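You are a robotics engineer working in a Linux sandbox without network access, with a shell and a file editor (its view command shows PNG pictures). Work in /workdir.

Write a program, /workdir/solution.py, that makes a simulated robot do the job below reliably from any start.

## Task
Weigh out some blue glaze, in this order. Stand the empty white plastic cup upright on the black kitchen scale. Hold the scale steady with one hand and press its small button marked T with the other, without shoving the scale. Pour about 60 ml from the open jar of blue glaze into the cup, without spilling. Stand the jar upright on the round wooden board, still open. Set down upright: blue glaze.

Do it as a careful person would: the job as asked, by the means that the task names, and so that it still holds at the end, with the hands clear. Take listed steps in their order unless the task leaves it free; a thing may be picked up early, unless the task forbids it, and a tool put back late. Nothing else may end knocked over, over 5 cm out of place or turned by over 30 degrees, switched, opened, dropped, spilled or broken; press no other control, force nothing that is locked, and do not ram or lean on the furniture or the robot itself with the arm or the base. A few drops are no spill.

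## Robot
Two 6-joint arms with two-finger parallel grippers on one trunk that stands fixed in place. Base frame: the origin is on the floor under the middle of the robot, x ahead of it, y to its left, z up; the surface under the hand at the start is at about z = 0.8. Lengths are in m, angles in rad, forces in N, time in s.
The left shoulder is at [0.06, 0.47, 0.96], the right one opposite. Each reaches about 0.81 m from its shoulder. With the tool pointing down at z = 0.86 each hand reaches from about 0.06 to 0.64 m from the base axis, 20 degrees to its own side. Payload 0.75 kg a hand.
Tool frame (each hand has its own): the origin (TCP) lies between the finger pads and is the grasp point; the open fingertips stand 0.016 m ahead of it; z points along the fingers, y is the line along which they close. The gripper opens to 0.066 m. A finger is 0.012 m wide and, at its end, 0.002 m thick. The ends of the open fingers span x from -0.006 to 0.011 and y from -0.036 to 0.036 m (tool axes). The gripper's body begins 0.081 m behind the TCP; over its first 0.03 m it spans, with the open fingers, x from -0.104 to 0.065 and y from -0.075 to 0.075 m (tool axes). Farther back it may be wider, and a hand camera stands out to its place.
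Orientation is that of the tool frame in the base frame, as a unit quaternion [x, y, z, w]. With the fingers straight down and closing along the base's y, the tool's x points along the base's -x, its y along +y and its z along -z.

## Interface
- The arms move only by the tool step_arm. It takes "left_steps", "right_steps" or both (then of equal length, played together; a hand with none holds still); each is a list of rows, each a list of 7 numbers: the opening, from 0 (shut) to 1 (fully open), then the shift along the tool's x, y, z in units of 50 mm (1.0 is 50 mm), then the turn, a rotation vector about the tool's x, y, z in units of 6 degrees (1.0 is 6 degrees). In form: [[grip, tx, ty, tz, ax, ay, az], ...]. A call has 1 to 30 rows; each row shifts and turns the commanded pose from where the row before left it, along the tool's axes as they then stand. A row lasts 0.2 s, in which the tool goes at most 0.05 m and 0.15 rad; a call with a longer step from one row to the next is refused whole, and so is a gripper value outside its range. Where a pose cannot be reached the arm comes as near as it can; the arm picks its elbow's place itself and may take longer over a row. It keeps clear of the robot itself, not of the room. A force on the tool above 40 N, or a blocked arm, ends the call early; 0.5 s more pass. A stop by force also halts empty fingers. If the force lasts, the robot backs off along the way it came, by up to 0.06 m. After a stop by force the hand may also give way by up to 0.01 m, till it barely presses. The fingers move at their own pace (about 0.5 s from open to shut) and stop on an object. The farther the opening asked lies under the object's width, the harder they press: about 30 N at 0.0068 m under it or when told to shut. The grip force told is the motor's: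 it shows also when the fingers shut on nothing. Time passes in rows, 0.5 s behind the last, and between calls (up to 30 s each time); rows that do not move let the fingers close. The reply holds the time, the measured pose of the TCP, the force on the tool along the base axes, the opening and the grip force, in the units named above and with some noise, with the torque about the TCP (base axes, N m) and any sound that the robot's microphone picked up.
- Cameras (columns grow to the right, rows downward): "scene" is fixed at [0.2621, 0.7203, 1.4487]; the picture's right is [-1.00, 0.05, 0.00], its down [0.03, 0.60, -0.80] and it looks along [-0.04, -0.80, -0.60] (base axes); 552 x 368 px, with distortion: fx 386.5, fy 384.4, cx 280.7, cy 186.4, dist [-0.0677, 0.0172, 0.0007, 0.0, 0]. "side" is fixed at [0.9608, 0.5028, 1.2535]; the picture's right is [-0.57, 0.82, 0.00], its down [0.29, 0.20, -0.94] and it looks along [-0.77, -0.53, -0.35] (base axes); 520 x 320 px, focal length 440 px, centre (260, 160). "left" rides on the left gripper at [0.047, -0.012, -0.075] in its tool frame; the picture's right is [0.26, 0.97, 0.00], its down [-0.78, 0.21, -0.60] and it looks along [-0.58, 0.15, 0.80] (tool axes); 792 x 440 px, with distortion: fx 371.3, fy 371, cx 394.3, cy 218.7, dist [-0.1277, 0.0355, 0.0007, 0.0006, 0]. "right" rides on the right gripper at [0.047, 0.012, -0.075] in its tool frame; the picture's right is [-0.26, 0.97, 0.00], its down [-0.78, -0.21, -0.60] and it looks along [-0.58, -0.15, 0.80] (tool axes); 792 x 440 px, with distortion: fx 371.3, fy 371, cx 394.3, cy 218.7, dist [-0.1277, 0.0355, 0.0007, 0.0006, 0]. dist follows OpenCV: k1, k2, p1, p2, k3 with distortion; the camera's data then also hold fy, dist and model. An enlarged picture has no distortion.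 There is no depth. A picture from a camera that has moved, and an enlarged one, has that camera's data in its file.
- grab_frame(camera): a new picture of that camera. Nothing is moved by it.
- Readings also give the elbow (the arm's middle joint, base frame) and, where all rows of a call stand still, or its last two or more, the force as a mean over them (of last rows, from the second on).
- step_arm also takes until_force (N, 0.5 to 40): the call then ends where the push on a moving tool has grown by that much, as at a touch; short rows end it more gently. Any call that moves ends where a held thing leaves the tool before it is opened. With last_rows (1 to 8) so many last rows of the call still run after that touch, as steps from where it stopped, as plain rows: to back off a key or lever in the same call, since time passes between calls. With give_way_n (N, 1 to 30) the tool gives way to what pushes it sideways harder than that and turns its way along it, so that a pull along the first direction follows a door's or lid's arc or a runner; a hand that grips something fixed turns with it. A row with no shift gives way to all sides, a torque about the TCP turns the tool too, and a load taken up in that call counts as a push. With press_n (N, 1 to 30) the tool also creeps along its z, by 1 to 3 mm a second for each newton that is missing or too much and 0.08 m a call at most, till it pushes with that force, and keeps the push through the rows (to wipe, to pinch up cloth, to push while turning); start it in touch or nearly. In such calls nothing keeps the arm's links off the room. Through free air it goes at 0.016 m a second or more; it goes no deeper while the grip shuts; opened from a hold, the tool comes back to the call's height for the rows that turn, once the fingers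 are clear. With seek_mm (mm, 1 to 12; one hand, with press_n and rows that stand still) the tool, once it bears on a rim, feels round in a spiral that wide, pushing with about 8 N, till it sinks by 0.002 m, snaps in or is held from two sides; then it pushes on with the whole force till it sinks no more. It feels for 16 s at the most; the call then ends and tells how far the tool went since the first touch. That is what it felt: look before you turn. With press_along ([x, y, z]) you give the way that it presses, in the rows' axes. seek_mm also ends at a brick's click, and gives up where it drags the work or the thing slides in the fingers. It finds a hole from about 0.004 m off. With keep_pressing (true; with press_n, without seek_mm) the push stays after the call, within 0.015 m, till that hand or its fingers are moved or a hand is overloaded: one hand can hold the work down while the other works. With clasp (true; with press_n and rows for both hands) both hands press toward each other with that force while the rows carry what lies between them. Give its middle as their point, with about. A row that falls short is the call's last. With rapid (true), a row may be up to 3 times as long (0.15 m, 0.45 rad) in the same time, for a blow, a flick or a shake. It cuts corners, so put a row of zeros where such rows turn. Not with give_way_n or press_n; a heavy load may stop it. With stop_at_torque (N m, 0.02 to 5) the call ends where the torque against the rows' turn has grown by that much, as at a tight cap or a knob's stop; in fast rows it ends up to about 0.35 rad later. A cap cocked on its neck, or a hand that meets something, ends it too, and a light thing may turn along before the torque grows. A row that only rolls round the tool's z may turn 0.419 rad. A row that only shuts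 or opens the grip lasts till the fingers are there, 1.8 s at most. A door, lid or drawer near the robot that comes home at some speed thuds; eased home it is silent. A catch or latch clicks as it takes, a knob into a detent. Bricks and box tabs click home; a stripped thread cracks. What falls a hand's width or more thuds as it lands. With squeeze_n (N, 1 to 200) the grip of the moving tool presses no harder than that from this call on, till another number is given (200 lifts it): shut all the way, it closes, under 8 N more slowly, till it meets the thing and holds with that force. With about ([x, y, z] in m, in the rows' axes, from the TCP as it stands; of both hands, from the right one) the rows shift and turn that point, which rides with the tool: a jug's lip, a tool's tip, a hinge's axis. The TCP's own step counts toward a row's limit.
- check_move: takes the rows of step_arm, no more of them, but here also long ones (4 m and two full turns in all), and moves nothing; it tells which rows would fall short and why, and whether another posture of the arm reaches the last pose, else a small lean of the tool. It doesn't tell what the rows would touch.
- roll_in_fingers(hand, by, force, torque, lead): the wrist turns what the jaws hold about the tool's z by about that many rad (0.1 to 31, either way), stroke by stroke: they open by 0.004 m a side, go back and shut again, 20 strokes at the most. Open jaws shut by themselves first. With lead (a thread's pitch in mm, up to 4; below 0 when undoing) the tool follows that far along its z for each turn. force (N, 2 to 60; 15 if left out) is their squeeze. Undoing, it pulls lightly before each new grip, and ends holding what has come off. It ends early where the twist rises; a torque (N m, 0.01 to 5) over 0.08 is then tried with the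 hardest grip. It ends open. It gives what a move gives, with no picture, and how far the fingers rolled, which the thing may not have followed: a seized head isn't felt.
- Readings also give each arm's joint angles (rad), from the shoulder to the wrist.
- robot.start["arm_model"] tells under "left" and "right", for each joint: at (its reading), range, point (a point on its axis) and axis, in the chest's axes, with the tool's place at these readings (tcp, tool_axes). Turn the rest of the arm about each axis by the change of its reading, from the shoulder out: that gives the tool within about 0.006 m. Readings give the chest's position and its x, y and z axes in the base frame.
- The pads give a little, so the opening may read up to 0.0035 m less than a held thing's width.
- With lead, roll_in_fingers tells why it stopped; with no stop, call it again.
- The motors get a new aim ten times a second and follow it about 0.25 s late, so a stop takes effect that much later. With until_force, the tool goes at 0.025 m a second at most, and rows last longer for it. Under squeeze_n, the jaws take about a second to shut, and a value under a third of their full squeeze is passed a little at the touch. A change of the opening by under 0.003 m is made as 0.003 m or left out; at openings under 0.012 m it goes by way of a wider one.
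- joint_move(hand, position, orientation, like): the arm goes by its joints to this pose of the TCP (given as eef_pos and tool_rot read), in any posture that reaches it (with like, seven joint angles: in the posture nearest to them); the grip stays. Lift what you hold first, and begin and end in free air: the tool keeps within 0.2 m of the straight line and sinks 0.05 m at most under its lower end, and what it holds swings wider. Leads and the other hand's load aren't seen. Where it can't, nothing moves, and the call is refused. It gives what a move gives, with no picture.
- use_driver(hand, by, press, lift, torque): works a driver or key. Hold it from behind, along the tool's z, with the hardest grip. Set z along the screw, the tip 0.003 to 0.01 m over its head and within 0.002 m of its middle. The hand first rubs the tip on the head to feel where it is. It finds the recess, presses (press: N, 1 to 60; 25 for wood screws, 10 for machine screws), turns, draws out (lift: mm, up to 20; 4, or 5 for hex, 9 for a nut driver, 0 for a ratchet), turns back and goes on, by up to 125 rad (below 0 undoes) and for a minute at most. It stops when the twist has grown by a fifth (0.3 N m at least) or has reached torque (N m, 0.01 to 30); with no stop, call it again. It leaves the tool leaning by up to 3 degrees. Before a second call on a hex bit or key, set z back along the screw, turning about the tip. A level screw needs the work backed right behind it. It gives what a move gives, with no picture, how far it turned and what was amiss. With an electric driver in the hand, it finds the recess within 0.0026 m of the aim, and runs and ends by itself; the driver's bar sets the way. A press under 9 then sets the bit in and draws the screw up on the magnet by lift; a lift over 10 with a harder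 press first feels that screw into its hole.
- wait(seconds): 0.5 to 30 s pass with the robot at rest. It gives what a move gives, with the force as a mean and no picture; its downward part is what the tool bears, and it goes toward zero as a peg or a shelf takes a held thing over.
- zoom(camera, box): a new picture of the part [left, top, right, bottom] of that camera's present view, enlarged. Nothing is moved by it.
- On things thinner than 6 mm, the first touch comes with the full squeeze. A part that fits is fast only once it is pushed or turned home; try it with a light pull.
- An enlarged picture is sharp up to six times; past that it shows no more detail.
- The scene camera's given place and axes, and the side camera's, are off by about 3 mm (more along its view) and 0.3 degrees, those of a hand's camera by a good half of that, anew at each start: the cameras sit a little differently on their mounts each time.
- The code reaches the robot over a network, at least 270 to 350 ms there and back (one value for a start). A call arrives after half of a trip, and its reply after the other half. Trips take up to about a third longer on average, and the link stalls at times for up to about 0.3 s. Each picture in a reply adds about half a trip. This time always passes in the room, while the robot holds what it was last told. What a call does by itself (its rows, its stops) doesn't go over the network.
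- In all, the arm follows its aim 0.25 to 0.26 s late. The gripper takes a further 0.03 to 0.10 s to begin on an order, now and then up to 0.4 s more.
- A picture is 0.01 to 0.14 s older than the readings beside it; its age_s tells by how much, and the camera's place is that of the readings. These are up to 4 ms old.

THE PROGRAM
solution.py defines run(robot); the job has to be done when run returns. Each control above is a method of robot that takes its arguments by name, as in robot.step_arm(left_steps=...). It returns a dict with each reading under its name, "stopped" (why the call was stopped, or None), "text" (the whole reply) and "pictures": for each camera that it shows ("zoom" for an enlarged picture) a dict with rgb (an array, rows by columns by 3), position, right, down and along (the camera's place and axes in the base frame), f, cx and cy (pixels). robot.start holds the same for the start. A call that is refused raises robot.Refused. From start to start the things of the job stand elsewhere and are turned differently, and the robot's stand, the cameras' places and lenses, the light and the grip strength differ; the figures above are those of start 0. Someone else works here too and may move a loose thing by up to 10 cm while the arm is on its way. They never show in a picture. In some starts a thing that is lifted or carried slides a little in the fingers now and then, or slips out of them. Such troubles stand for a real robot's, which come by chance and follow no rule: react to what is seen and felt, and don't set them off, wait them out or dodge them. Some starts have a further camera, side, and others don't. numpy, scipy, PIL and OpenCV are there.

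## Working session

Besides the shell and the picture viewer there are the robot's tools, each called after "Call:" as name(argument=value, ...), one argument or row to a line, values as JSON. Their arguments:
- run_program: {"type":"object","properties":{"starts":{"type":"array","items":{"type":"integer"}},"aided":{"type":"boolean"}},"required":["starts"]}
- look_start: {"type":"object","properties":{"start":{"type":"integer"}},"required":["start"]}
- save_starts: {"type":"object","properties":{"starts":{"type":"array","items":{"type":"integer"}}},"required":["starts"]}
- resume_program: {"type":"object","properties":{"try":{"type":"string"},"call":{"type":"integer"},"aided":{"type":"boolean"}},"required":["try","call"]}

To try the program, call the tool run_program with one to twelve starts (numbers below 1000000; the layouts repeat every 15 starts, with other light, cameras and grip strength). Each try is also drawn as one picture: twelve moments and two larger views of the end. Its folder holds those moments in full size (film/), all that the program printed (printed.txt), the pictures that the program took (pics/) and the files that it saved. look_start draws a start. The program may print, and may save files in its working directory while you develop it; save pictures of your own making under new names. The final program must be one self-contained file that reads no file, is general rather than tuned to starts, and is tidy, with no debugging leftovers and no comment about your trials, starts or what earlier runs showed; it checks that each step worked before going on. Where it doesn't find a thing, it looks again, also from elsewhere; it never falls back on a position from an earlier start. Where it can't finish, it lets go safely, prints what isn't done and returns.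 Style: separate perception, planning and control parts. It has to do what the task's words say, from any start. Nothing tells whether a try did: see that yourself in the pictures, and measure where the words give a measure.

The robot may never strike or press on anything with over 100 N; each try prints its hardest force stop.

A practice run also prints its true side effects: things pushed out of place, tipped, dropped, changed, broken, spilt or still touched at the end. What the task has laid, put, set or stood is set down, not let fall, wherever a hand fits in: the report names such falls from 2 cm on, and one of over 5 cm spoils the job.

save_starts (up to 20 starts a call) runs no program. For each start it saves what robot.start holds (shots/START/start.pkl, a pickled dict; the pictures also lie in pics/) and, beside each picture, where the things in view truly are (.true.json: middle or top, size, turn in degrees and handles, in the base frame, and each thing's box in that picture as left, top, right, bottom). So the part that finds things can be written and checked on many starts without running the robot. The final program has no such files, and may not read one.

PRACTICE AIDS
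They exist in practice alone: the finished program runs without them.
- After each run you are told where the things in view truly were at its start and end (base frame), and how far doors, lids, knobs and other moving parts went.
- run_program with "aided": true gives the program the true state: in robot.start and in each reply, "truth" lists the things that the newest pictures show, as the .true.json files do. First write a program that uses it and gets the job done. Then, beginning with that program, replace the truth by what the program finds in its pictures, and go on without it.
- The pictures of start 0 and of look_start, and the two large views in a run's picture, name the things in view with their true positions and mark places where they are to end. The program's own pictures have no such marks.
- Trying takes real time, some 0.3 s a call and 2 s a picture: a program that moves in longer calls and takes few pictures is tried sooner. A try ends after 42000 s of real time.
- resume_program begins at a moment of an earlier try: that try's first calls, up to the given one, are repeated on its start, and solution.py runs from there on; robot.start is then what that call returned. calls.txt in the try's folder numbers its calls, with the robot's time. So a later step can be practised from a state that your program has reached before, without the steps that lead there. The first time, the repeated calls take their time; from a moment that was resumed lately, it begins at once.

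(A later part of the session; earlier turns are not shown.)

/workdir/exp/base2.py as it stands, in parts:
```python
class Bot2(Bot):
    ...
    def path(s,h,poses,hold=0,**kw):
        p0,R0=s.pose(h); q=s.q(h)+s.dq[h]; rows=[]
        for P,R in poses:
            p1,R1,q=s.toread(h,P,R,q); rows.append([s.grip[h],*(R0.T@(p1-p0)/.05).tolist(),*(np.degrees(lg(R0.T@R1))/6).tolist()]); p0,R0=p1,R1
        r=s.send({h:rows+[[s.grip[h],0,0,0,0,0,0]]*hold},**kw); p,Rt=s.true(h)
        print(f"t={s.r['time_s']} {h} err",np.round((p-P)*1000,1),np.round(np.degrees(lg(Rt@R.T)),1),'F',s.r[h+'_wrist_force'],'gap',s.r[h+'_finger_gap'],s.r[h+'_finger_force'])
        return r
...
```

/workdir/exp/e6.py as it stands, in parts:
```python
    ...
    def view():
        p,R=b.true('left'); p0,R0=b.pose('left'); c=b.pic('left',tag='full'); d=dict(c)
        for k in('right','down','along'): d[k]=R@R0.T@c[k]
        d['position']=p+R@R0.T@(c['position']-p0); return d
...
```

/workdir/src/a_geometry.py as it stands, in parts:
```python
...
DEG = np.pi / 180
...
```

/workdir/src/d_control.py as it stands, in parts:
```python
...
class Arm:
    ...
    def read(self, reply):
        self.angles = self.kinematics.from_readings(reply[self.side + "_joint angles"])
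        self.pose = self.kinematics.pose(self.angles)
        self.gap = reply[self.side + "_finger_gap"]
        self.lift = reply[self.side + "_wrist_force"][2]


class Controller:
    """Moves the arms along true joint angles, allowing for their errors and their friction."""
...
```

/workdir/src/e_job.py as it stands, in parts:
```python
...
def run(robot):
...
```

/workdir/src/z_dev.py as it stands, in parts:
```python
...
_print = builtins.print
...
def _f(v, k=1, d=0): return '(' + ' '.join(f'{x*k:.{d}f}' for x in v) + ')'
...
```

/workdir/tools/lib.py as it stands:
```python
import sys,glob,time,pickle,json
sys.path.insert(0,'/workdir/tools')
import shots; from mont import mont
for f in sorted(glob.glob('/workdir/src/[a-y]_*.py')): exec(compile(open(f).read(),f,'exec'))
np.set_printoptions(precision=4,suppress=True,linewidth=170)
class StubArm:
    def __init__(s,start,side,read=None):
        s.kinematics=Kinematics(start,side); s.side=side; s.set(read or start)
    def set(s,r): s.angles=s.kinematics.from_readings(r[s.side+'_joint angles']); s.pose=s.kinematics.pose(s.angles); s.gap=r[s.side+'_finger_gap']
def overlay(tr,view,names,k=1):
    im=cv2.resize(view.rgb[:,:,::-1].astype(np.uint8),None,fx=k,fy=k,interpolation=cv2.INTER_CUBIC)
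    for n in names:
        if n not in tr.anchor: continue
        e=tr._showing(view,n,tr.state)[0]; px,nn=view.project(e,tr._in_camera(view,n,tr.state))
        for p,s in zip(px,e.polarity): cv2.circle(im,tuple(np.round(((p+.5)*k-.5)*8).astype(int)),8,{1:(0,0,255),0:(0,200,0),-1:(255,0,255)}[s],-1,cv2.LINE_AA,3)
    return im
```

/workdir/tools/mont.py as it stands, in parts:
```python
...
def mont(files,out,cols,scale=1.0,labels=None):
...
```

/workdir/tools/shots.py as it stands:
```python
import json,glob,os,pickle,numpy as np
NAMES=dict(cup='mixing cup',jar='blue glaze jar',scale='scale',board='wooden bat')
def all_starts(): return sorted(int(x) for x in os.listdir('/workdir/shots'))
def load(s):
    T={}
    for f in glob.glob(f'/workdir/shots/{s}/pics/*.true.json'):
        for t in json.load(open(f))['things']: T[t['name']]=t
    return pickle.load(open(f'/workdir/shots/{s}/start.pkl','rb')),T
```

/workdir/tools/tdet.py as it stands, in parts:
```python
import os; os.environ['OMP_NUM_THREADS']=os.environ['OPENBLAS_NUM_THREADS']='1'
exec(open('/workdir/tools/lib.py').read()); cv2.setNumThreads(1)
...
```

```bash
        if name not in self.tracker.holder:
            self.locate(name)
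            if self.stands_on(name, support):
                return
            self.pick_up(name, support)
        side = self.tracker.holder[name]
        self.rest(OTHER[side])
        spot = self.planner.spot(name, support)
        self.move(side, raised(self.tracker.thing(support) @ spot, 0.03) @ np.linalg.inv(self.tracker.in_hand(name)))
        self.check_hold(name)
        self.check(support, side)
        self.set_down(name, self.tracker.thing(support) @ spot)
        self.check(name, side)
        if not self.stands_on(name, support):
            raise Trouble(f"the {name} does not stand on the {support}")

    # ---- the steps

    def survey(self):
        """Find the things, and learn each arm's errors by looking at them from several postures."""
        for name in SHAPES:
            any(self.eyes.search(camera, name, WORK_AREA) for camera in self.eyes.fixed)
        if "scale" not in self.tracker.anchor:
            self.find("scale")
        for side in SIDES:
            self.rest(OTHER[side])
            seen_from, good_views = [], 0
            while good_views < 4:
                if len(seen_from) > 6:
                    raise Trouble(f"the {side} hand's camera does not make out the scale")
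                self.face(side, carry(self.tracker.thing("scale"), SHAPES["scale"].hull[:24]), seen_from)
                if "scale" in self.eyes.look(side):
                    good_views += 1
                elif not self.is_in_place("scale"):
                    self.find("scale")
        for name in SHAPES:
            if name not in self.tracker.anchor:
                self.find(name)

    def place_cup(self):
        self.stand("cup", "scale")

    def tare(self):
        self.rest(*SIDES)
        self.stand("cup", "scale")
        holder, hold, press = self.planner.tare()
        presser = OTHER[holder]
        poses = {holder: hold, presser: press}
        for side, pose in poses.items():
            self.control.grip(side, 0, squeeze_n=200)
            self.move(side, raised(self.tracker.thing("scale") @ pose, HOVER))
            self.check("scale", side)
        for side, pose in poses.items():
            self.control.reach(side, raised(self.tracker.thing("scale") @ pose, 0.025), tolerance=0.004)
            self.check("scale", side)
        if not self.control.touch(holder, self.tracker.thing("scale") @ hold, force=7, beyond=0.012):
            raise Trouble("the steadying hand did not meet the scale")
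        self.check("scale", presser)
        self.control.touch(presser, self.tracker.thing("scale") @ press, force=27, beyond=0.012)
        self.control.rise(presser, HOVER)
        self.control.rise(holder, HOVER)
        self.rest(presser)
        if self.weigh(holder) > 1:
            raise Trouble("the scale does not show zero")

    def tip_jar(self, azimuth, tilts, spare=0.0, pace=0.5):
        """Take the jar through these tilts, with its lip over the cup."""
        side = self.tracker.holder["jar"]
        jars = raised(pouring(self.tracker.thing("cup"), azimuth, np.array(tilts)), spare)
        way = self.arms[side].kinematics.solve(jars @ np.linalg.inv(self.tracker.in_hand("jar")))
        self.control.follow(side, np.vstack([self.tracker.angles(side), way]), pace)

    def right_jar(self, azimuth):
        """Tip the jar back, rising a little as it starts."""
        tilts = np.linspace(tilt_of(self.tracker.thing("jar")), 0, 16)[1:]
        self.tip_jar(azimuth, tilts, spare=0.015)

    def dose(self, azimuth, watcher, swept):
        """Tip the jar a little at a time till the scale shows enough."""
        wanted = TARGET_ML * GRAMS_PER_ML - 1
        self.tip_jar(azimuth, np.linspace(0, 24 * DEG, 9))
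        self.check("cup", watcher)
        while self.poured < wanted - 1:
            self.check_hold("jar")
            tilt = tilt_of(self.tracker.thing("jar"))
            if tilt > 92 * DEG:
                raise Trouble("no more glaze comes out of the jar")
            step = np.clip((wanted - self.poured) / self.GRAMS_PER_RADIAN, 0.5 * DEG, 2 * DEG)
            self.tip_jar(azimuth, [tilt + (step if self.poured else 3 * DEG)])
            if self.poured:
                self.control.wait(1)
            self.poured = self.weigh(watcher, swept)

    def pour(self):
        if "jar" not in self.tracker.holder:
            self.stand("cup", "scale")
            self.pick_up("jar", "board")
        side = self.tracker.holder["jar"]
        watcher = OTHER[side]
        self.rest(watcher)
        self.locate("scale", "cup")
        if not self.stands_on("cup", "scale"):
            self.put_back("jar")
            raise Trouble("the cup is no longer on the scale")
        azimuth, swept = self.planner.pour()
        targets = np.vstack([carry(self.tracker.thing("scale"), DISPLAY_OUTLINE),
                             carry(self.tracker.thing("cup"), ring(0.055, 0, 8))])
        self.face(watcher, targets, [], coming=swept)
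        self.poured = self.weigh(watcher, swept)
        self.check("cup", watcher)
        upright = pouring(self.tracker.thing("cup"), azimuth, 0.0)
        self.move(side, raised(upright, 0.01) @ np.linalg.inv(self.tracker.in_hand("jar")))
        self.check_hold("jar")
        self.check("cup", watcher)
        try:
            self.dose(azimuth, watcher, swept)
        finally:
            self.right_jar(azimuth)
        self.poured = self.weigh(watcher, swept)

    def place_jar(self):
        self.stand("jar", "board")
        self.rest(*SIDES)

    # ---- when something has gone wrong

    def back_off(self):
        """Take note of what has left the fingers, and lift the hands clear of the things."""
        for side in SIDES:
            name = self.tracker.held_by(side)
            if name and self.arms[side].gap < 0.001:
                self.tracker.let_go(name)
                self.control.grip(side, PINCH_GAP)
            missing = TABLE + (0.13 if self.tracker.held_by(side) else 0.17) - self.tracker.tool(side)[2, 3]
            if missing > 0.005:
                self.control.rise(side, missing)

    def give_up(self):
        """Stand down whatever is held, and take the hands away."""
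        self.back_off()
        for name in list(self.tracker.holder):
            self.put_back(name)
        self.rest(*SIDES)


def attempt(step, job, tries, errors):
    """Try a step several times. Returns what went wrong last, or None if it worked."""
    for count in range(tries):
        try:
            if count:
                job.back_off()
            step()
            return None
        except errors as error:
            trouble = error
            print(f"Setback: {trouble}.")
    return trouble


def run(robot):
    job = Job(robot)
    errors = (Trouble, robot.Refused)
    steps = [("find the things", job.survey),
             ("stand the cup on the scale", job.place_cup),
             ("tare the scale", job.tare),
             (f"pour {TARGET_ML} ml of glaze", job.pour),
             ("stand the jar on the board", job.place_jar)]
    for index, (_, step) in enumerate(steps):
        trouble = attempt(step, job, 5, errors)
        if trouble:
            attempt(job.give_up, job, 3, errors)
            print(f"Not done ({trouble}): " + "; ".join(title for title, _ in steps[index:]) + ".")
            return
    print(f"Done: the scale shows {job.poured} g of glaze.")
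E
cat > src/z_dev.py <<'E'


# ---------------- development logging (not part of the final program)
import pickle, time, traceback, builtins, os
_LOG = []
def note(*a):
    with open('out.txt', 'a') as f: builtins.print(*a, file=f)
_print = builtins.print
def print(*a):
    _print(*a); note('##', *a)
_T = {}
_TN = dict(cup='mixing cup', jar='blue glaze jar', scale='scale', board='wooden bat')
def _slim(r):
    r = dict(r)
    if r.get('pictures'): r['pictures'] = {c: {k: (cv2.imencode('.png', np.asarray(v))[1] if k == 'rgb' else v) for k, v in p.items()} for c, p in r['pictures'].items()}
    return r
class Spy:
    def __init__(s, robot):
        s.r = robot; s.Refused = robot.Refused; s.start = robot.start; s.t = 0; s.n = 0; s.truth(s.start)
    def truth(s, r):
        for t in r.get('truth', []): _T[t['name']] = t
        s.t = r.get('time_s', s.t)
    def __getattr__(s, name):
        def call(**kw):
            s.n += 1
            try: r = getattr(s.r, name)(**kw)
            except s.Refused as e: _LOG.append((name, kw, str(e))); raise
            if not REPLAY: _LOG.append((name, kw, _slim(r)))
            s.truth(r)
            if name == 'step_arm':
                extra = [l for l in r['text'].split('\n') if l and not l.startswith(('left', 'right', 'chest', 'time_s'))]
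                if extra: note('   TEXT', extra)
            return r
        return call
REPLAY = False; HOOK = None
def _wrap(cls, name, show):
    f = getattr(cls, name)
    def g(self, *a, **k):
        t = time.process_time(); r = f(self, *a, **k); txt = show(self, r, *a)
        if txt is not None: note(f'[{SPY.n} t={SPY.t}] {name} {txt}' + (f' cpu {time.process_time()-t:.1f}' if time.process_time() - t > 1 else ''))
        return r
    setattr(cls, name, g)
def _f(v, k=1, d=0): return '(' + ' '.join(f'{x*k:.{d}f}' for x in v) + ')'
def _err(tr, n):
    t = _T.get(_TN[n])
    if not t: return ''
    P = tr.thing(n); e = _f(carry(P, -UP[None] * SHAPES[n].height / 2)[0] - t['centre'], 1e3)
    return e + (f" tilt {tilt_of(P)/DEG:.0f}/{t['tilt']}" if n in tr.holder or t['tilt'] else '')
def _obs(tr, r, view, names, *a):
    if HOOK: HOOK(tr, view, names, r)
    sc = {n: tr.score(view, n, tr.state) for n in names}
    return view.camera + ('Z ' if not view.distortion.any() else ' ') + ' '.join(f"{n}{'' if n in r else '!'} {s:.2f}{_err(tr, n)}" for n, s in sc.items() if s is not None)
def _pose(P): return _f(place(P), 1e3) + f' lean {180-tilt_of(P)/DEG:.0f}'
_wrap(Tracker, 'observe', _obs)
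_wrap(Tracker, 'guesses', lambda s, r, v, n, a: f'{v.camera} {n} ' + ' '.join(_f(place(m[2][n]), 1e3) for m in r))
_wrap(Eyes, 'grams', lambda s, r, c: f'{c} {r}')
_wrap(Job, 'move', lambda s, r, h, P: f'{h} {_pose(P)} err {_f(place(s.tracker.tool(h)-P),1e3)} q {_f(s.arms[h].angles,1/DEG)}')
_wrap(Controller, 'reach', lambda s, r, h, P, *a: f'{h} {_pose(P)} err {_f(place(s.tracker.tool(h)-P),1e3,1)} F {s.arms[h].lift} other {s.arms[OTHER[h]].lift} gap {s.arms[h].gap}')
_wrap(Controller, 'touch', lambda s, r, h, P, *a: f'{h} {r} off {_f(place(s.tracker.tool(h)-P),1e3,1)}')
_wrap(Controller, 'grip', lambda s, r, h, g: f'{h} {g} -> {s.arms[h].gap}')
_wrap(Planner, 'grasp', lambda s, r, *a: f'{a} {r[0]} grip {_f(turn_of(r[2]),1/DEG)}')
_wrap(Planner, 'tare', lambda s, r: f'holder {r[0]} {_pose(r[1])} {_pose(r[2])}')
_wrap(Planner, 'pour', lambda s, r: f'az {r[0]/DEG:.0f}')
_wrap(Planner, 'viewpoint', lambda s, r, *a: '')
_wrap(Job, 'tip_jar', lambda s, r, az, t, *a: f'{t[-1]/DEG:.1f} -> {tilt_of(s.tracker.thing("jar"))/DEG:.1f} lip {_f(carry(s.tracker.thing("jar"), np.array([[.0305,0,0]]))[0]-place(s.tracker.thing("cup")),1e3)}')
for _n in ('survey', 'place_cup', 'tare', 'pour', 'place_jar'):
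    _wrap(Job, _n, lambda s, r: '=========== ' + ' '.join(_f(s.tracker.offsets(h), 1/DEG, 1) for h in SIDES))
_run = run
def run(robot):
    global SPY
    SPY = Spy(robot)
    try: _run(SPY)
    except Exception: print(traceback.format_exc()[-900:])
    finally:
        note('cpu', time.process_time(), 'calls', SPY.n, 't', SPY.t)
        if not REPLAY: pickle.dump(dict(start=_slim(robot.start), log=_LOG), open('log.pkl', 'wb'))
E
cat > tools/build.sh <<'E'
#!/bin/sh
cd /workdir; if [ "$1" = final ]; then cat src/[a-y]_*.py; else cat src/[a-z]_*.py; fi > solution.py; python3 -m py_compile solution.py && wc -l solution.py
E
chmod +x tools/build.sh; tools/build.sh
cat > /tmp/t14.py <<'E'
exec(open('/workdir/tools/lib.py').read())
class R: pass
def setup(s):
    st,T=shots.load(s); r=R(); r.start=st; job=Job(r)
    for n in SHAPES: t=T[shots.NAMES[n]]; job.tracker.stands_at(n,standing(n,t['centre'],t.get('yaw',0)*DEG))
    return job
def put(job,h,P,gap=None):
    a=job.arms[h]; a.angles=a.kinematics.solve(P); a.pose=a.kinematics.pose(a.angles)
    if gap is not None: a.gap=gap
_ch=cheapest; C=[]
def cheapest(c,what,limit=6): C.append(f'{what.split()[0][:4]} {c.min():.1f}'); return _ch(c,what,limit)
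def go(job,h,P,gap=None):
    if gap is not None: job.arms[h].gap=gap
    job.planner.route(h,P); put(job,h,P)
def sim(job,shake=lambda n:None):
    pl,tr=job.planner,job.tracker; L=lambda P:f'{180-tilt_of(P)/DEG:.0f}'
    def rest():
        for h in SIDES:
            if not tr.held_by(h): go(job,h,pl.resting(h))
    for h in SIDES:
        go(job,OTHER[h],pl.resting(OTHER[h])); sf=[]
        for k in range(4 if FULL else 0): go(job,h,pl.viewpoint(h,carry(tr.thing('scale'),SHAPES['scale'].hull[:24]),sf)); sf.append(tr.angles(h))
    def pick(n,sup):
        rest(); h,turn,grip=pl.grasp(n,sup); P=tr.thing(n)@turn; go(job,h,raised(P@grip,HOVER),.03); put(job,h,P@grip,.003); tr.picked_up(n,h,P); put(job,h,raised(P@grip,.03)); C.append(f'<{h} {L(grip)}>'); return h,grip
    def down(n,sup,h,grip):
        rest(); P=tr.thing(sup)@pl.spot(n,sup); go(job,h,raised(P@grip,.03)); put(job,h,P@grip); tr.let_go(n); put(job,h,raised(P@grip,HOVER),.02)
    C.clear(); down('cup','scale',*pick('cup','scale')); rest()
    h,a,b=pl.tare(); C.append(f'<{h} {L(a)} {L(b)}>'); go(job,h,raised(tr.thing('scale')@a,HOVER),0); go(job,OTHER[h],raised(tr.thing('scale')@b,HOVER),0); go(job,OTHER[h],pl.resting(OTHER[h]))
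    h,grip=pick('jar','board'); az,sw=pl.pour(); C.append(f'<az {az/DEG:.0f}>')
    go(job,OTHER[h],pl.viewpoint(OTHER[h],np.vstack([carry(tr.thing("scale"), DISPLAY_OUTLINE),carry(tr.thing("cup"), ring(0.055, 0, 8))]),coming=sw),.066)
    go(job,h,raised(pouring(tr.thing('cup'),az,0.),.01)@grip); down('jar','board',h,grip); rest()
FULL=False
if __name__=='__main__':
  for s in range(15):
    t=time.time()
    try: sim(setup(s))
    except Trouble as e: C.append('TROUBLE '+str(e))
    print(s,f'{time.time()-t:.0f}s',*[c for c in C if not(c.startswith('move') and float(c[5:])<1)])
E
python3 /tmp/t14.py
```

```text
1631 solution.py
0 5s take 0.3 <left 6> set 0.2 reac 1.4 <right 13 13> take 0.5 <right 12> pour 0.3 <az 165> look 0.9 set 0.2
1 5s take 0.3 <left 6> set 0.2 reac 1.5 <right 13 13> take 0.5 <right 12> pour 0.3 <az 180> look 0.9 set 0.2
2 5s take 0.3 <left 6> set 0.2 reac 0.9 <left 26 0> take 0.6 <right 12> pour 0.3 <az 165> look 1.1 set 0.2
3 5s take 0.2 <left 6> set 0.1 reac 0.8 <left 13 13> take 0.5 <right 12> pour 0.3 <az 165> look 1.2 set 0.2
4 5s take 0.3 <left 6> set 0.2 reac 0.8 <right 13 13> take 0.5 <right 12> pour 0.3 <az 180> look 0.9 set 0.2
5 5s take 0.2 <left 6> set 0.1 reac 1.0 <right 13 13> take 0.8 <right 22> pour 0.3 <az 315> look 0.8 set 0.2
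6 5s take 0.2 <left 6> set 0.2 reac 0.9 <left 26 0> take 0.8 <right 22> pour 0.3 <az 165> look 0.8 set 0.2
7 5s take 0.2 <left 6> set 0.2 reac 0.8 <left 13 13> take 0.5 <right 12> pour 0.3 <az 165> look 1.1 set 0.2
8 5s take 0.2 <left 6> set 0.2 reac 0.8 <left 13 13> take 0.5 <right 12> pour 0.2 <az 315> look 0.7 set 0.2
9 5s take 0.2 <left 6> set 0.1 reac 0.8 <left 13 13> take 0.8 <right 12> pour 0.6 <az 195> look 0.8 set 0.2
10 5s take 0.3 <left 6> set 0.2 reac 0.7 <left 13 13> take 0.5 <right 12> pour 0.3 <az 165> look 0.8 set 0.2
11 4s take 0.3 <left 6> set 0.2 reac 0.8 <left 13 13> take 0.8 <right 22> pour 0.3 <az 165> look 0.8 set 0.2
12 5s take 0.2 <left 6> set 0.1 reac 0.8 <right 13 13> take 0.5 <right 12> pour 0.3 <az 180> look 0.9 set 0.2
13 5s take 0.2 <left 6> set 0.1 reac 0.8 <left 13 13> take 0.8 <right 22> pour 0.3 <az 180> look 0.7 set 0.2
14 5s take 0.3 <left 6> set 0.2 reac 0.9 <left 13 13> take 0.8 <right 22> pour 0.3 <az 165> look 0.8 set 0.2
```

Call:
run_program(
  starts=[2],
  aided=true,
)

```text
start 2: the program ran to its end; ended at 324 s after 192 calls; force stops 0; side effects: none; picture: runs/017_start2/film.png
truly, at the start (base frame, m): mixing cup middle [0.297, 0.18, 0.838], turned -114.0 degrees; scale pan top [0.391, -0.032, 0.818], turned -91.0 degrees; scale middle [0.373, -0.032, 0.809], turned -91.0 degrees; scale tare button middle [0.286, -0.085, 0.819], slid to -0.0 (shut 0.0, open 0.002); blue glaze jar middle [0.304, -0.183, 0.841], turned 85.0 degrees; wooden bat middle [0.375, -0.36, 0.804], turned -90.0 degrees; rolling pin middle [0.535, -0.34, 0.828], turned -90.0 degrees; large ball of soft clay middle [0.6, 0.06, 0.834]; small ball of soft clay middle [0.61, -0.055, 0.831]; clay board middle [0.605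, 0.0, 0.806], turned -88.0 degrees; wooden rib middle [0.58, 0.222, 0.803], turned -20.0 degrees; cut-out clay disc middle [0.63, -0.33, 0.809], turned -90.0 degrees
truly, at the end (base frame, m): mixing cup middle [0.387, -0.032, 0.856], turned -59.0 degrees; scale pan top [0.391, -0.032, 0.818], turned -91.0 degrees; scale middle [0.373, -0.032, 0.809], turned -91.0 degrees; scale tare button middle [0.286, -0.085, 0.819], slid to -0.0 (shut 0.0, open 0.002); blue glaze jar middle [0.371, -0.367, 0.849], turned 101.0 degrees; wooden bat middle [0.375, -0.36, 0.804], turned -90.0 degrees; blue glaze jar lid middle [0.35, -0.56, 0.807], turned -90.0 degrees; rolling pin middle [0.535, -0.34, 0.828], turned -90.0 degrees; cordless drill middle [0.608, 0.399, 0.893], turned 10.0 degrees
truly, parts that move: scale tare button slides from 0 (shut) to 2 (open) mm: -0 at the start, -0 to 2 on the way, -0 at the end; turntable platter turns from 0 (shut) to 90 (open) degrees: -0 at the start, -0 to -0 on the way, -0 at the end
Done: the scale shows 59 g of glaze.
```

```bash
cd /workdir && cut -c1-170 runs/017_start2/out.txt | grep -v viewpoint
```

```text
[1 t=0.0] guesses scene scale (346 -36 818) (378 -36 818) (346 -36 818) (378 -36 818) cpu 3.8
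[2 t=0.0] observe sceneZ scale 0.70(-11 -5 -0)
[3 t=0.0] guesses scene board (370 -364 808)
[4 t=0.0] observe sceneZ board! 0.20(-9 -4 0)
[5 t=0.0] guesses side board (378 -372 808) (618 -340 808)
[6 t=0.0] observe sideZ board! 0.40(1 -8 0)
[7 t=0.0] observe sideZ board! 0.11(244 18 0)
[8 t=0.0] guesses scene cup (285 175 875) (535 -580 875) cpu 1.5
[9 t=0.0] observe sceneZ cup 0.65(-13 -4 -0)
[10 t=0.0] guesses scene jar (290 -190 883) (370 -540 883) cpu 2.1
[11 t=0.0] observe sceneZ jar 0.83(-11 -6 1)
[12 t=17.3] move right (240 -360 1080) lean 0 err (1 1 1) q (32 -28 113 0 95 -3)
[13 t=19.8] move left (285 12 1006) lean 25 err (0 1 0) q (-54 26 67 -24 82 -41)
[13 t=19.8] grip left 0.066 -> 0.066
[14 t=19.8] observe left scale 0.91(-9 -7 -0) cup 0.78(-11 -6 -0) jar 0.50(-10 -8 1)
[16 t=33.5] move left (345 -20 1026) lean 43 err (-3 -2 -0) q (-74 36 55 47 81 110)
[16 t=33.5] grip left 0.066 -> 0.066
[17 t=33.5] observe left scale 0.87(-7 -7 -0)
[18 t=37.1] move left (313 141 1039) lean 52 err (-2 -0 0) q (-69 -9 119 61 44 65)
[18 t=37.1] grip left 0.066 -> 0.066
[19 t=37.1] observe left scale 0.86(-5 -6 -0) jar 0.45(-7 -7 1)
[20 t=42.0] move left (523 71 1036) lean 28 err (3 3 -3) q (-35 46 29 -14 86 161)
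[20 t=42.0] grip left 0.066 -> 0.066
[21 t=42.0] observe left scale 0.59(-5 -6 -1) cup 0.70(-5 -5 -0) jar 0.54(-7 -7 1)
[23 t=52.3] move left (240 360 1080) lean 0 err (-1 3 3) q (-32 -28 113 5 96 6)
[25 t=61.4] move right (350 -57 1027) lean 43 err (-0 1 -0) q (70 19 82 -43 71 -103)
[25 t=61.4] grip right 0.066 -> 0.066
[26 t=61.4] observe right scale 0.89(-4 -6 -1)
[27 t=64.2] move right (383 -13 1026) lean 37 err (-0 1 -3) q (66 54 19 -37 106 -125)
[27 t=64.2] grip right 0.066 -> 0.066
[28 t=64.2] observe right scale 0.90(-3 -5 -1)
[30 t=76.8] move right (356 -63 1026) lean 37 err (1 0 -2) q (40 40 45 40 105 49)
[30 t=76.8] grip right 0.066 -> 0.066
[31 t=76.8] observe right scale 0.92(-3 -6 -1) cup 0.54(-4 -4 -0) jar 0.68(-4 -6 1)
[32 t=80.5] move right (214 -145 1038) lean 28 err (-0 -1 -1) q (52 -12 112 26 62 31)
[32 t=80.5] grip right 0.066 -> 0.066
[33 t=80.5] observe right scale 0.84(-1 -4 -1)
[34 t=88.0] move right (333 -389 1130) lean 24 err (-1 -1 1) q (7 -27 106 15 79 118)
[34 t=88.0] grip right 0.066 -> 0.066
[35 t=88.0] guesses right board (370 -364 808)
[36 t=88.0] observe rightZ board 0.67(-5 -4 0)
[36 t=88.0] survey =========== (1.6 -0.8 0.6 -5.4 -0.7 -2.2) (1.2 -0.5 0.2 -3.4 0.9 0.2) cpu 14.7
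[37 t=88.0] observe sceneZ scale 0.80(-2 -4 -1)
[38 t=88.0] observe sceneZ cup 0.71(-2 -2 -0)
[40 t=99.5] move right (240 -360 1080) lean 0 err (-1 -1 1) q (31 -28 113 3 94 -4)
[41 t=99.5] observe sceneZ cup 0.67(-2 -2 -0)
[41 t=99.5] grasp ('cup', 'scale') left grip (-124 124 -7)
[42 t=102.0] grip left 0.03 -> 0.03
[43 t=105.2] move left (309 214 943) lean 6 err (-5 -2 1) q (-45 2 110 -1 66 -24)
[44 t=105.2] observe left scale 0.46(-2 -5 -1) cup 0.81(-1 -3 0)
[47 t=110.1] reach left (309 213 910) lean 6 err (-0.1 0.6 -1.2) F -8.2 other 1.1 gap 0.03
[48 t=110.1] observe left cup 0.77(-1 -3 0)
[51 t=114.9] reach left (309 213 874) lean 6 err (-0.5 0.3 -0.4) F 0.7 other 1.0 gap 0.03
[52 t=114.9] observe left cup 0.63(-2 -3 0)
[53 t=118.7] grip left 0 -> 0.0029
[54 t=119.7] grip left 0 -> 0.0026
[55 t=121.8] reach left (310 211 904) lean 6 err (-0.1 -0.0 -2.6) F -9.5 other 0.2 gap 0.0026
[56 t=121.8] observe left cup 0.69(1 -6 -0) tilt 4/0
[57 t=129.4] move left (367 -6 921) lean 6 err (0 1 -2) q (-58 44 50 2 81 -97)
[58 t=129.4] observe left cup 0.55(1 -6 -0) tilt 0/4
[59 t=129.4] observe left cup 0.45(1 -6 0) tilt 0/4
[60 t=129.4] observe sceneZ scale 0.80(-2 -5 -1)
[61 t=132.7] reach left (368 -5 905) lean 6 err (-0.6 -0.4 -0.2) F 6.1 other 0.1 gap 0.0026
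[62 t=134.0] reach left (368 -5 899) lean 6 err (-0.4 -0.7 -2.9) F 7.3 other 0.4 gap 0.0026
[63 t=135.0] reach left (367 -6 894) lean 6 err (-0.4 -0.4 1.4) F 11.5 other 0.4 gap 0.0027
[63 t=135.0] touch left True off (-1.5 -1.4 2.8)
[64 t=136.3] grip left 0.01 -> 0.0093
[65 t=137.6] grip left 0.023 -> 0.0233
[66 t=140.6] reach left (366 -6 957) lean 6 err (1.6 0.1 -7.7) F -6.6 other -0.7 gap 0.0233
[67 t=140.6] observe left scale 0.89(-2 -5 -1) cup 0.82(-1 -4 -0)
[67 t=140.6] place_cup =========== (1.6 -0.6 0.6 -5.4 -0.7 -2.2) (1.1 -0.4 0.2 -3.3 0.9 0.2) cpu 2.9
[68 t=146.4] move left (240 360 1080) lean 0 err (0 1 -0) q (-32 -28 112 5 96 6)
[69 t=146.4] observe sceneZ scale 0.81(-2 -5 -1)
[70 t=146.4] observe sceneZ cup 0.92(-1 -5 -0)
[70 t=146.4] tare holder left (-71 -85 15) lean 26 (60 -89 20) lean 13
[71 t=149.8] grip left 0 -> 0.0
[72 t=154.6] move left (287 36 902) lean 26 err (-6 -3 1) q (-56 22 94 -22 52 -66)
[73 t=154.6] observe sceneZ scale 0.81(-2 -4 -1)
[74 t=156.6] grip right 0 -> 0.0
[75 t=162.4] move right (281 -94 908) lean 13 err (-1 0 -1) q (61 14 103 -5 51 127)
[76 t=162.4] observe right cup 0.90(-1 -5 -0)
[77 t=162.4] observe sceneZ scale 0.83(-2 -5 -1)
[78 t=165.5] reach left (287 36 857) lean 26 err (-1.1 -0.7 0.3) F 4.5 other 5.5 gap 0.0
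[79 t=165.5] observe sceneZ scale 0.83(-2 -5 -1)
[80 t=167.9] reach right (281 -94 863) lean 13 err (1.3 -0.6 -0.2) F 6.3 other 4.8 gap 0.0
[81 t=167.9] observe sceneZ scale 0.83(-2 -5 -1)
[82 t=169.9] reach left (287 36 844) lean 26 err (0.2 0.0 0.5) F 6.1 other 6.2 gap 0.0
[83 t=171.2] reach left (287 36 840) lean 26 err (-0.5 -0.1 0.0) F 5.2 other 4.3 gap 0.0
[84 t=172.2] reach left (287 35 837) lean 26 err (0.2 -0.2 0.4) F 6.6 other 4.9 gap 0.0
[85 t=173.2] reach left (287 35 835) lean 26 err (-0.7 0.5 -1.1) F 5.0 other 5.6 gap 0.0
[86 t=174.3] reach left (286 36 832) lean 26 err (-0.0 -0.8 2.9) F 8.0 other 3.0 gap 0.0
[87 t=175.3] reach left (286 35 832) lean 27 err (0.8 0.4 2.2) F 10.6 other 3.8 gap 0.0
[88 t=176.3] reach left (287 35 832) lean 27 err (0.4 -0.8 1.9) F 14.0 other 3.9 gap 0.0
[88 t=176.3] touch left True off (0.3 -1.0 1.3)
[89 t=176.3] observe sceneZ scale 0.82(-2 -5 -1)
[90 t=178.4] reach right (281 -95 850) lean 13 err (0.9 -0.5 -0.8) F 4.4 other 14.0 gap 0.0
[91 t=179.6] reach right (282 -95 844) lean 13 err (0.5 -0.2 -0.3) F 6.5 other 15.2 gap 0.0
[92 t=180.7] reach right (282 -95 841) lean 13 err (0.4 -1.4 -2.1) F 3.8 other 14.8 gap 0.0
   TEXT ['heard: click']
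[93 t=181.7] reach right (283 -97 836) lean 13 err (0.3 0.6 0.7) F 6.9 other 14.3 gap 0.0
[93 t=181.7] touch right True off (2.0 -1.5 -0.5)
[94 t=184.5] reach right (283 -96 907) lean 13 err (-0.3 -1.1 -4.5) F -8.3 other 14.3 gap 0.0
[95 t=187.1] reach left (287 34 904) lean 27 err (0.9 1.8 -6.1) F -9.3 other -8.3 gap 0.0
[96 t=192.9] move right (240 -360 1080) lean 0 err (-2 -0 2) q (30 -29 113 4 94 -4)
[96 t=192.9] grams left None
[97 t=192.9] observe sceneZ scale 0.89(-2 -5 -1)
[97 t=192.9] grams scene 0
[97 t=192.9] tare =========== (1.6 -0.6 0.6 -5.4 -0.7 -2.3) (1.2 -0.2 0.2 -3.3 0.8 0.1) cpu 2.5
[98 t=192.9] observe sceneZ scale 0.83(-2 -5 -1)
[99 t=192.9] observe sceneZ cup 0.89(-1 -5 -0)
[100 t=199.5] move left (240 360 1080) lean 0 err (-2 1 2) q (-33 -28 112 5 96 6)
[101 t=199.5] observe sceneZ jar 0.81(-2 -6 1)
[101 t=199.5] grasp ('jar', 'board') right grip (-121 -121 13)
[102 t=202.2] grip right 0.03 -> 0.03
[103 t=205.4] move right (320 -214 951) lean 12 err (-1 1 -0) q (50 8 103 -9 74 25)
[104 t=205.4] observe right scale 0.60(-2 -4 -1) jar 0.79(-3 -6 0) board 0.55(-3 -5 0)
[107 t=210.2] reach right (319 -213 917) lean 12 err (0.9 -0.9 -0.5) F 0.7 other 1.0 gap 0.03
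[108 t=210.2] observe right jar 0.79(-3 -6 0) board 0.52(-4 -4 0)
[109 t=213.0] reach right (319 -213 881) lean 12 err (-0.1 0.5 -0.7) F 5.4 other 1.1 gap 0.03
[110 t=213.0] observe right jar 0.66(-3 -5 0) board 0.46(-3 -4 0)
[111 t=216.8] grip right 0 -> 0.0053
[112 t=218.4] grip right 0 -> 0.0051
[113 t=220.4] reach right (318 -214 908) lean 12 err (-1.2 -0.9 -3.8) F -11.3 other -0.1 gap 0.005
[114 t=220.4] observe right jar 0.67(-0 -3 -0) tilt 4/1 board! 0.43(-3 -4 0)
[115 t=220.4] observe sceneZ scale 0.81(-2 -4 -1)
[116 t=220.4] observe sceneZ cup 0.89(-1 -5 -0)
[116 t=220.4] pour az 150
[117 t=226.1] move left (233 182 1012) lean 34 err (-3 0 1) q (-41 -9 115 -30 72 28)
[118 t=227.5] grip left 0.066 -> 0.066
[119 t=227.5] observe leftZ scale 0.61(-2 -4 -1)
[119 t=227.5] grams left 0
[120 t=227.5] observe left scale 0.74(-1 -4 -1) cup 0.61(-1 -4 -0) jar 0.50(-3 -4 -1) tilt 1/0 board 0.76(-4 -4 0)
[121 t=235.7] move right (437 -66 997) lean 13 err (1 1 -5) q (50 49 27 -10 104 -12)
[122 t=235.7] observe right jar 0.68(-1 -2 -1) tilt 2/2
[123 t=235.7] observe left scale 0.74(-1 -4 -1) cup 0.70(-2 -4 -0) jar 0.47(-2 -4 -0) tilt 1/2 board 0.79(-4 -4 0)
[124 t=240.5] tip_jar 24.0 -> 23.9 lip (3 -1 77)
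[125 t=240.5] observe left scale 0.75(-2 -4 -1) cup 0.63(-3 -5 -0) jar 0.53(-1 -4 1) tilt 24/24 board 0.77(-4 -4 0)
[126 t=240.5] observe right jar 0.69(-0 -2 0) tilt 24/24
[127 t=243.6] tip_jar 27.0 -> 27.1 lip (3 -2 88)
[128 t=243.6] observe leftZ scale 0.61(-2 -4 -1)
[128 t=243.6] grams left 0
[129 t=243.6] observe right jar 0.80(1 -0 3) tilt 27/28
[130 t=246.1] tip_jar 30.1 -> 30.1 lip (2 -2 86)
[131 t=246.1] observe leftZ scale 0.64(-2 -4 -1)
[131 t=246.1] grams left 0
[132 t=246.1] observe right jar 0.73(2 2 3) tilt 30/31
[133 t=248.6] tip_jar 33.1 -> 32.6 lip (1 -2 88)
[134 t=248.6] observe leftZ scale 0.65(-1 -5 -1)
[134 t=248.6] grams left 0
[135 t=248.6] observe right jar 0.55(3 2 2) tilt 33/34
[136 t=251.1] tip_jar 35.5 -> 35.6 lip (1 -2 86)
[137 t=251.1] observe leftZ scale 0.66(-1 -5 -1)
[137 t=251.1] grams left 0
[138 t=251.1] observe right jar 0.54(2 2 3) tilt 35/37
[139 t=253.6] tip_jar 38.4 -> 40.7 lip (7 -4 65)
[140 t=253.6] observe leftZ scale 0.64(-1 -5 -1)
[140 t=253.6] grams left 0
[141 t=253.6] observe right jar 0.66(2 1 -0) tilt 41/42
[142 t=256.1] tip_jar 43.6 -> 43.6 lip (2 -2 69)
[143 t=256.1] observe leftZ scale 0.65(-1 -5 -1)
[143 t=256.1] grams left 0
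[144 t=256.1] observe right jar 0.64(0 1 3) tilt 44/45
[145 t=258.6] tip_jar 46.5 -> 46.6 lip (4 -2 63)
[146 t=258.6] observe leftZ scale 0.65(-1 -5 -1)
[146 t=258.6] grams left 0
[147 t=258.6] observe right jar 0.67(0 1 3) tilt 47/48
[148 t=261.4] tip_jar 49.5 -> 49.6 lip (2 -3 51)
[149 t=261.4] observe leftZ scale 0.63(-1 -5 -1)
[149 t=261.4] grams left 0
[150 t=261.4] observe right jar 0.63(0 1 3) tilt 50/51
[151 t=263.9] tip_jar 52.5 -> 52.4 lip (2 -0 50)
[152 t=263.9] observe leftZ scale 0.65(-1 -5 -1)
[152 t=263.9] grams left 4
[153 t=263.9] observe right jar 0.60(1 1 2) tilt 52/54
[154 t=266.2] tip_jar 54.4 -> 54.4 lip (3 -1 40)
[156 t=268.1] observe leftZ scale 0.66(-1 -5 -1)
[156 t=268.1] grams left 21
[157 t=268.1] observe right jar 0.69(0 1 2) tilt 55/56
[158 t=270.5] tip_jar 56.6 -> 56.5 lip (3 -1 48)
[160 t=272.3] observe leftZ scale 0.62(-1 -5 -1)
[160 t=272.3] grams left 30
[161 t=272.3] observe right jar 0.69(0 1 3) tilt 57/58
[162 t=274.9] tip_jar 58.6 -> 58.8 lip (2 -2 38)
[164 t=276.7] observe leftZ scale 0.63(-1 -5 -1)
[164 t=276.7] grams left 41
[165 t=276.7] observe right jar 0.68(-0 2 3) tilt 59/60
[166 t=279.1] tip_jar 60.9 -> 60.4 lip (2 -2 40)
[168 t=280.9] observe leftZ scale 0.62(-0 -5 -1)
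[168 t=280.9] grams left 51
[169 t=280.9] observe right jar 0.66(0 2 3) tilt 61/62
[170 t=283.3] tip_jar 62.3 -> 62.4 lip (2 -1 39)
[172 t=285.2] observe leftZ scale 0.61(-0 -6 -1)
[172 t=285.2] grams left 59
[173 t=292.5] tip_jar 0.0 -> 0.3 lip (-11 -18 102)
[174 t=292.5] observe leftZ scale 0.64(-0 -6 -1)
[174 t=292.5] grams left 59
[174 t=292.5] pour =========== (1.5 -0.7 0.4 -5.4 -0.5 -2.2) (1.0 -0.2 0.4 -3.2 0.8 0.0) cpu 9.9
[175 t=292.5] observe sceneZ board! 0.15(-4 -4 0)
[176 t=292.5] observe sideZ board 0.76(-4 -4 0)
[177 t=297.4] move left (240 360 1080) lean 0 err (-1 1 0) q (-32 -28 113 5 96 6)
[179 t=306.9] move right (394 -383 912) lean 17 err (-0 -2 -1) q (23 8 111 -14 68 -12)
[180 t=306.9] observe right jar 0.80(-0 0 -1) tilt 1/10
[181 t=306.9] observe right jar 0.80(-0 0 -1) tilt 1/10
[182 t=306.9] observe sceneZ board! 0.08(-4 -4 0)
[183 t=306.9] observe sideZ board 0.75(-4 -4 0)
[184 t=310.8] reach right (393 -382 897) lean 17 err (0.4 -0.1 -0.5) F 4.6 other -2.2 gap 0.005
[185 t=312.1] reach right (393 -383 891) lean 17 err (-1.1 -0.3 -2.5) F 5.9 other -1.5 gap 0.005
[186 t=313.1] reach right (392 -383 886) lean 17 err (-0.4 -0.1 1.2) F 8.8 other -2.1 gap 0.005
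[187 t=314.1] reach right (392 -383 885) lean 17 err (0.8 -0.3 1.8) F 12.9 other -0.8 gap 0.005
[187 t=314.1] touch right True off (-0.3 -0.8 1.9)
[188 t=315.4] grip right 0.01 -> 0.0102
[189 t=316.6] grip right 0.023 -> 0.0231
[190 t=319.7] reach right (392 -384 952) lean 17 err (-1.3 1.6 -3.5) F -8.7 other 0.7 gap 0.0232
[191 t=319.7] observe right jar 0.83(-3 -4 0) board 0.67(-5 -4 0)
[192 t=323.4] move right (240 -360 1080) lean 0 err (-1 -2 3) q (30 -29 113 4 94 -4)
[192 t=323.4] place_jar =========== (1.5 -0.7 0.4 -5.4 -0.5 -2.2) (1.1 -0.2 0.3 -3.2 0.7 0.1) cpu 1.6
## Done: the scale shows 59 g of glaze.
cpu 31.778202003 calls 192 t 323.4
```

View /workdir/runs/017_start2/film.png

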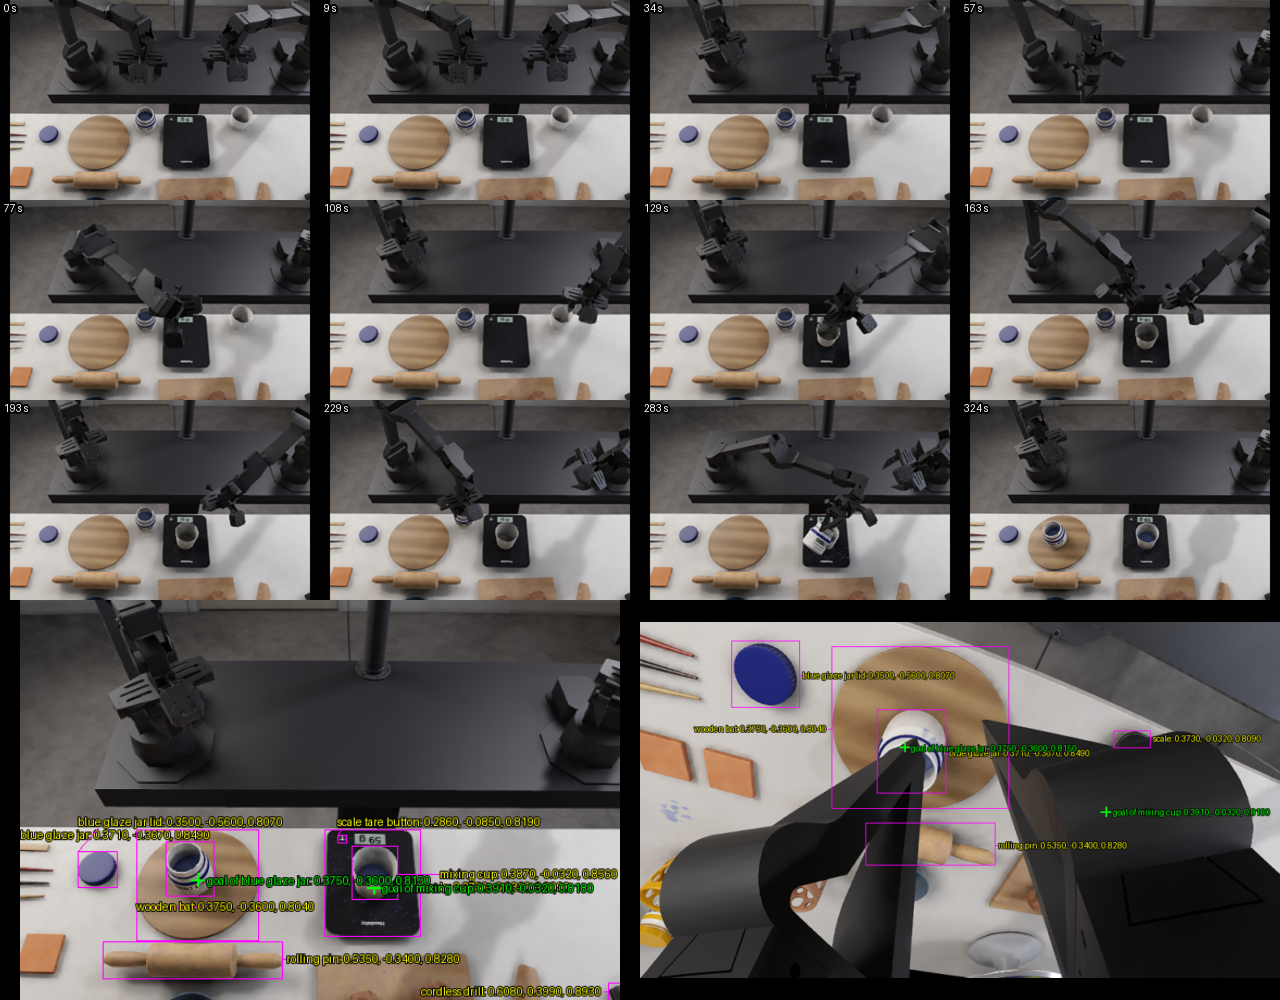

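```bash
cd /workdir && cat > tools/replay.py <<'E'
"""replay.py RUN calls(comma list) [cols scale]: re-run current src on a logged run, draw overlays of the given calls"""
import os,sys,glob,pickle
os.environ['OMP_NUM_THREADS']='1'
sys.path.insert(0,'/workdir/tools'); from mont import mont
for f in sorted(glob.glob('/workdir/src/[a-z]_*.py')): exec(compile(open(f).read(),f,'exec'))
np.set_printoptions(precision=4,suppress=True,linewidth=170)
_l=open('/workdir/tools/lib.py').read(); exec(_l[_l.index('def overlay'):])
def fat(r):
    r=dict(r)
    if r.get('pictures'): r['pictures']={c:dict(p,rgb=cv2.imdecode(p['rgb'],1)) for c,p in r['pictures'].items()}
    return r
class End(BaseException): pass
class Fake:
    class Refused(Exception): pass
    def __init__(s,run,last=10**9): s.D=pickle.load(open(glob.glob(f'/workdir/runs/{run}*/log.pkl')[0],'rb')); s.start=fat(s.D['start']); s.i=0; s.last=last
    def __getattr__(s,name):
        def call(**kw):
            if s.i>=min(len(s.D['log']),s.last): raise End
            n,k,r=s.D['log'][s.i]; s.i+=1
            if n!=name or k.get('camera')!=kw.get('camera'): _print('diverged at',s.i,n,name); raise End
            if isinstance(r,str): raise s.Refused(r)
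            return fat(r)
        return call
def replay(name,last=10**9,hook=None):
    global REPLAY,HOOK
    REPLAY=True; HOOK=hook; os.chdir('/tmp'); open('out.txt','w').close()
    try: run(Fake(name,last))
    except End: pass
if __name__=='__main__':
    want=[int(x) for x in sys.argv[2].split(',')]; ims=[];tags=[]
    def hook(tr,view,names,ok):
        if SPY.n in want: ims.append(overlay(tr,view,names)); tags.append(f'{SPY.n} {view.camera} {ok}')
    replay(sys.argv[1],max(want),hook)
    mont([cv2.resize(i,(round(i.shape[1]*440/i.shape[0]),440)) for i in ims],'/workdir/view/a.png',int(sys.argv[3]) if len(sys.argv)>3 else 2,float(sys.argv[4]) if len(sys.argv)>4 else 1,tags)
E
time python3 tools/replay.py 017_start2 4,6,114,125,153,180 2 .95; python3 - <<'E'
import pickle,sys
sys.argv=['']; __name__='x'
exec(open('/workdir/tools/replay.py').read().split("if __name__")[0])
rec=[]
_p=Controller._play
def play(s,side,wanted):
    a=s.arms[side]; before=a.angles; _p(s,side,wanted); rec.append((SPY.n,side,wanted[-1]-before,a.command-wanted[-1],a.angles-wanted[-1],len(wanted)))
Controller._play=play
replay('017_start2')
for n,side,step,lead,err,k in rec:
    if 124<=n<=173 or 82<=n<=93: _print(n,side[0],k,'step',_f(step,1/DEG,2),'lead',_f(lead[:3],1/DEG,2),'err',_f(err,1/DEG,2))
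E
```

```text
Done: the scale shows 59 g of glaze.
82 l 3 step (0.12 1.40 0.55 -0.86 -1.63 1.05) lead (0.28 0.76 0.40) err (0.05 -0.09 0.08 -0.17 -0.09 0.15)
83 l 2 step (-0.00 0.55 0.19 -0.43 -0.63 0.58) lead (0.23 0.84 0.40) err (0.00 0.02 -0.02 -0.15 0.12 0.10)
84 l 1 step (-0.00 0.28 0.09 -0.22 -0.31 0.30) lead (0.23 0.82 0.42) err (0.00 -0.05 0.02 -0.07 -0.09 -0.01)
85 l 1 step (-0.00 0.28 0.09 -0.22 -0.31 0.30) lead (0.23 0.87 0.40) err (0.00 0.12 0.03 -0.06 0.14 -0.01)
86 l 1 step (-0.00 0.29 0.08 -0.22 -0.31 0.30) lead (0.23 0.75 0.40) err (0.00 -0.29 -0.08 -0.12 0.19 0.10)
87 l 1 step (-0.00 0.29 0.08 -0.23 -0.31 0.30) lead (0.23 1.04 0.48) err (0.11 -0.29 0.03 0.05 0.13 -0.19)
88 l 1 step (-0.00 0.29 0.08 -0.23 -0.31 0.31) lead (0.11 1.32 0.45) err (0.00 -0.17 -0.08 -0.06 0.02 -0.13)
90 r 3 step (0.06 1.20 0.56 0.35 -2.03 0.11) lead (0.12 0.75 0.40) err (-0.01 0.23 -0.22 -0.35 0.31 0.64)
91 r 2 step (-0.00 0.57 0.26 -0.15 -0.81 0.20) lead (0.13 0.75 0.62) err (0.00 0.00 0.09 -0.25 -0.16 0.26)
92 r 1 step (-0.00 0.29 0.12 -0.08 -0.40 0.10) lead (0.13 0.75 0.53) err (0.00 0.23 0.11 -0.44 0.00 0.24)
93 r 1 step (-0.00 0.29 0.11 -0.08 -0.40 0.11) lead (0.13 0.75 0.42) err (0.11 -0.01 -0.11 -0.38 0.06 0.35)
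124 r 12 step (8.24 -6.38 15.61 -23.34 -8.98 8.43) lead (0.12 -0.75 0.93) err (-0.05 1.68 0.26 0.14 -0.41 -0.18)
127 r 3 step (0.68 8.72 -18.60 -4.85 12.58 -4.62) lead (0.17 0.75 -0.40) err (0.01 0.45 -0.02 -0.13 -0.09 -0.48)
130 r 2 step (0.74 6.86 -12.88 -5.02 6.34 -3.88) lead (0.16 0.75 -0.40) err (0.06 -2.34 5.72 0.89 -2.16 1.82)
133 r 2 step (0.79 2.96 -5.72 -3.93 2.25 -1.46) lead (0.12 3.09 -6.12) err (-0.10 -0.95 1.82 0.83 -0.36 0.83)
136 r 2 step (0.74 1.03 -0.50 -3.10 -0.04 0.06) lead (0.22 4.04 -7.94) err (0.06 -2.35 4.57 0.69 -1.11 2.23)
139 r 2 step (0.78 -1.97 6.45 -1.78 -2.70 3.46) lead (0.16 -0.75 0.40) err (0.02 1.91 -0.32 -2.17 0.07 -0.02)
142 r 2 step (1.37 -2.74 5.88 -1.84 -2.08 4.34) lead (0.14 -2.66 0.72) err (0.06 -0.41 0.48 0.00 -0.21 -0.15)
145 r 2 step (0.64 -0.23 3.00 -2.23 -0.98 2.82) lead (0.12 -2.25 0.40) err (-0.06 -0.06 -0.08 -0.17 -0.22 -0.24)
148 r 2 step (0.58 0.82 1.02 -2.50 0.27 1.75) lead (0.18 0.75 0.48) err (-0.01 0.10 1.16 0.20 -0.15 0.65)
151 r 2 step (0.68 0.72 -0.63 -2.83 0.63 0.71) lead (0.19 0.75 -0.68) err (0.07 0.77 -0.86 0.02 0.29 -0.37)
154 r 1 step (0.47 -0.85 2.29 -1.54 -0.50 1.71) lead (0.12 -0.75 0.40) err (-0.01 1.08 0.11 0.16 -0.25 0.24)
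158 r 1 step (0.34 -0.23 -0.22 -1.93 0.63 0.43) lead (0.13 -1.72 -0.40) err (0.01 0.11 -0.35 0.04 -0.00 -0.21)
162 r 1 step (0.34 0.72 0.53 -1.63 0.43 0.89) lead (0.13 0.75 0.40) err (-0.05 1.12 -0.53 -0.09 0.43 -0.32)
166 r 1 step (0.31 -0.08 0.22 -1.86 0.21 0.57) lead (0.18 -0.75 0.93) err (-0.03 0.14 0.18 0.49 -0.09 -0.28)
170 r 1 step (0.31 -0.10 0.64 -1.31 -0.09 1.18) lead (0.20 -0.89 0.64) err (0.09 0.10 0.27 0.05 -0.25 0.54)
173 r 29 step (-16.68 -1.71 -25.50 56.13 12.26 -22.53) lead (-0.12 -0.05 -0.40) err (0.06 -0.76 2.13 0.08 -1.03 0.41)
real	0m32.473s
user	0m30.596s
sys	0m1.835s
```

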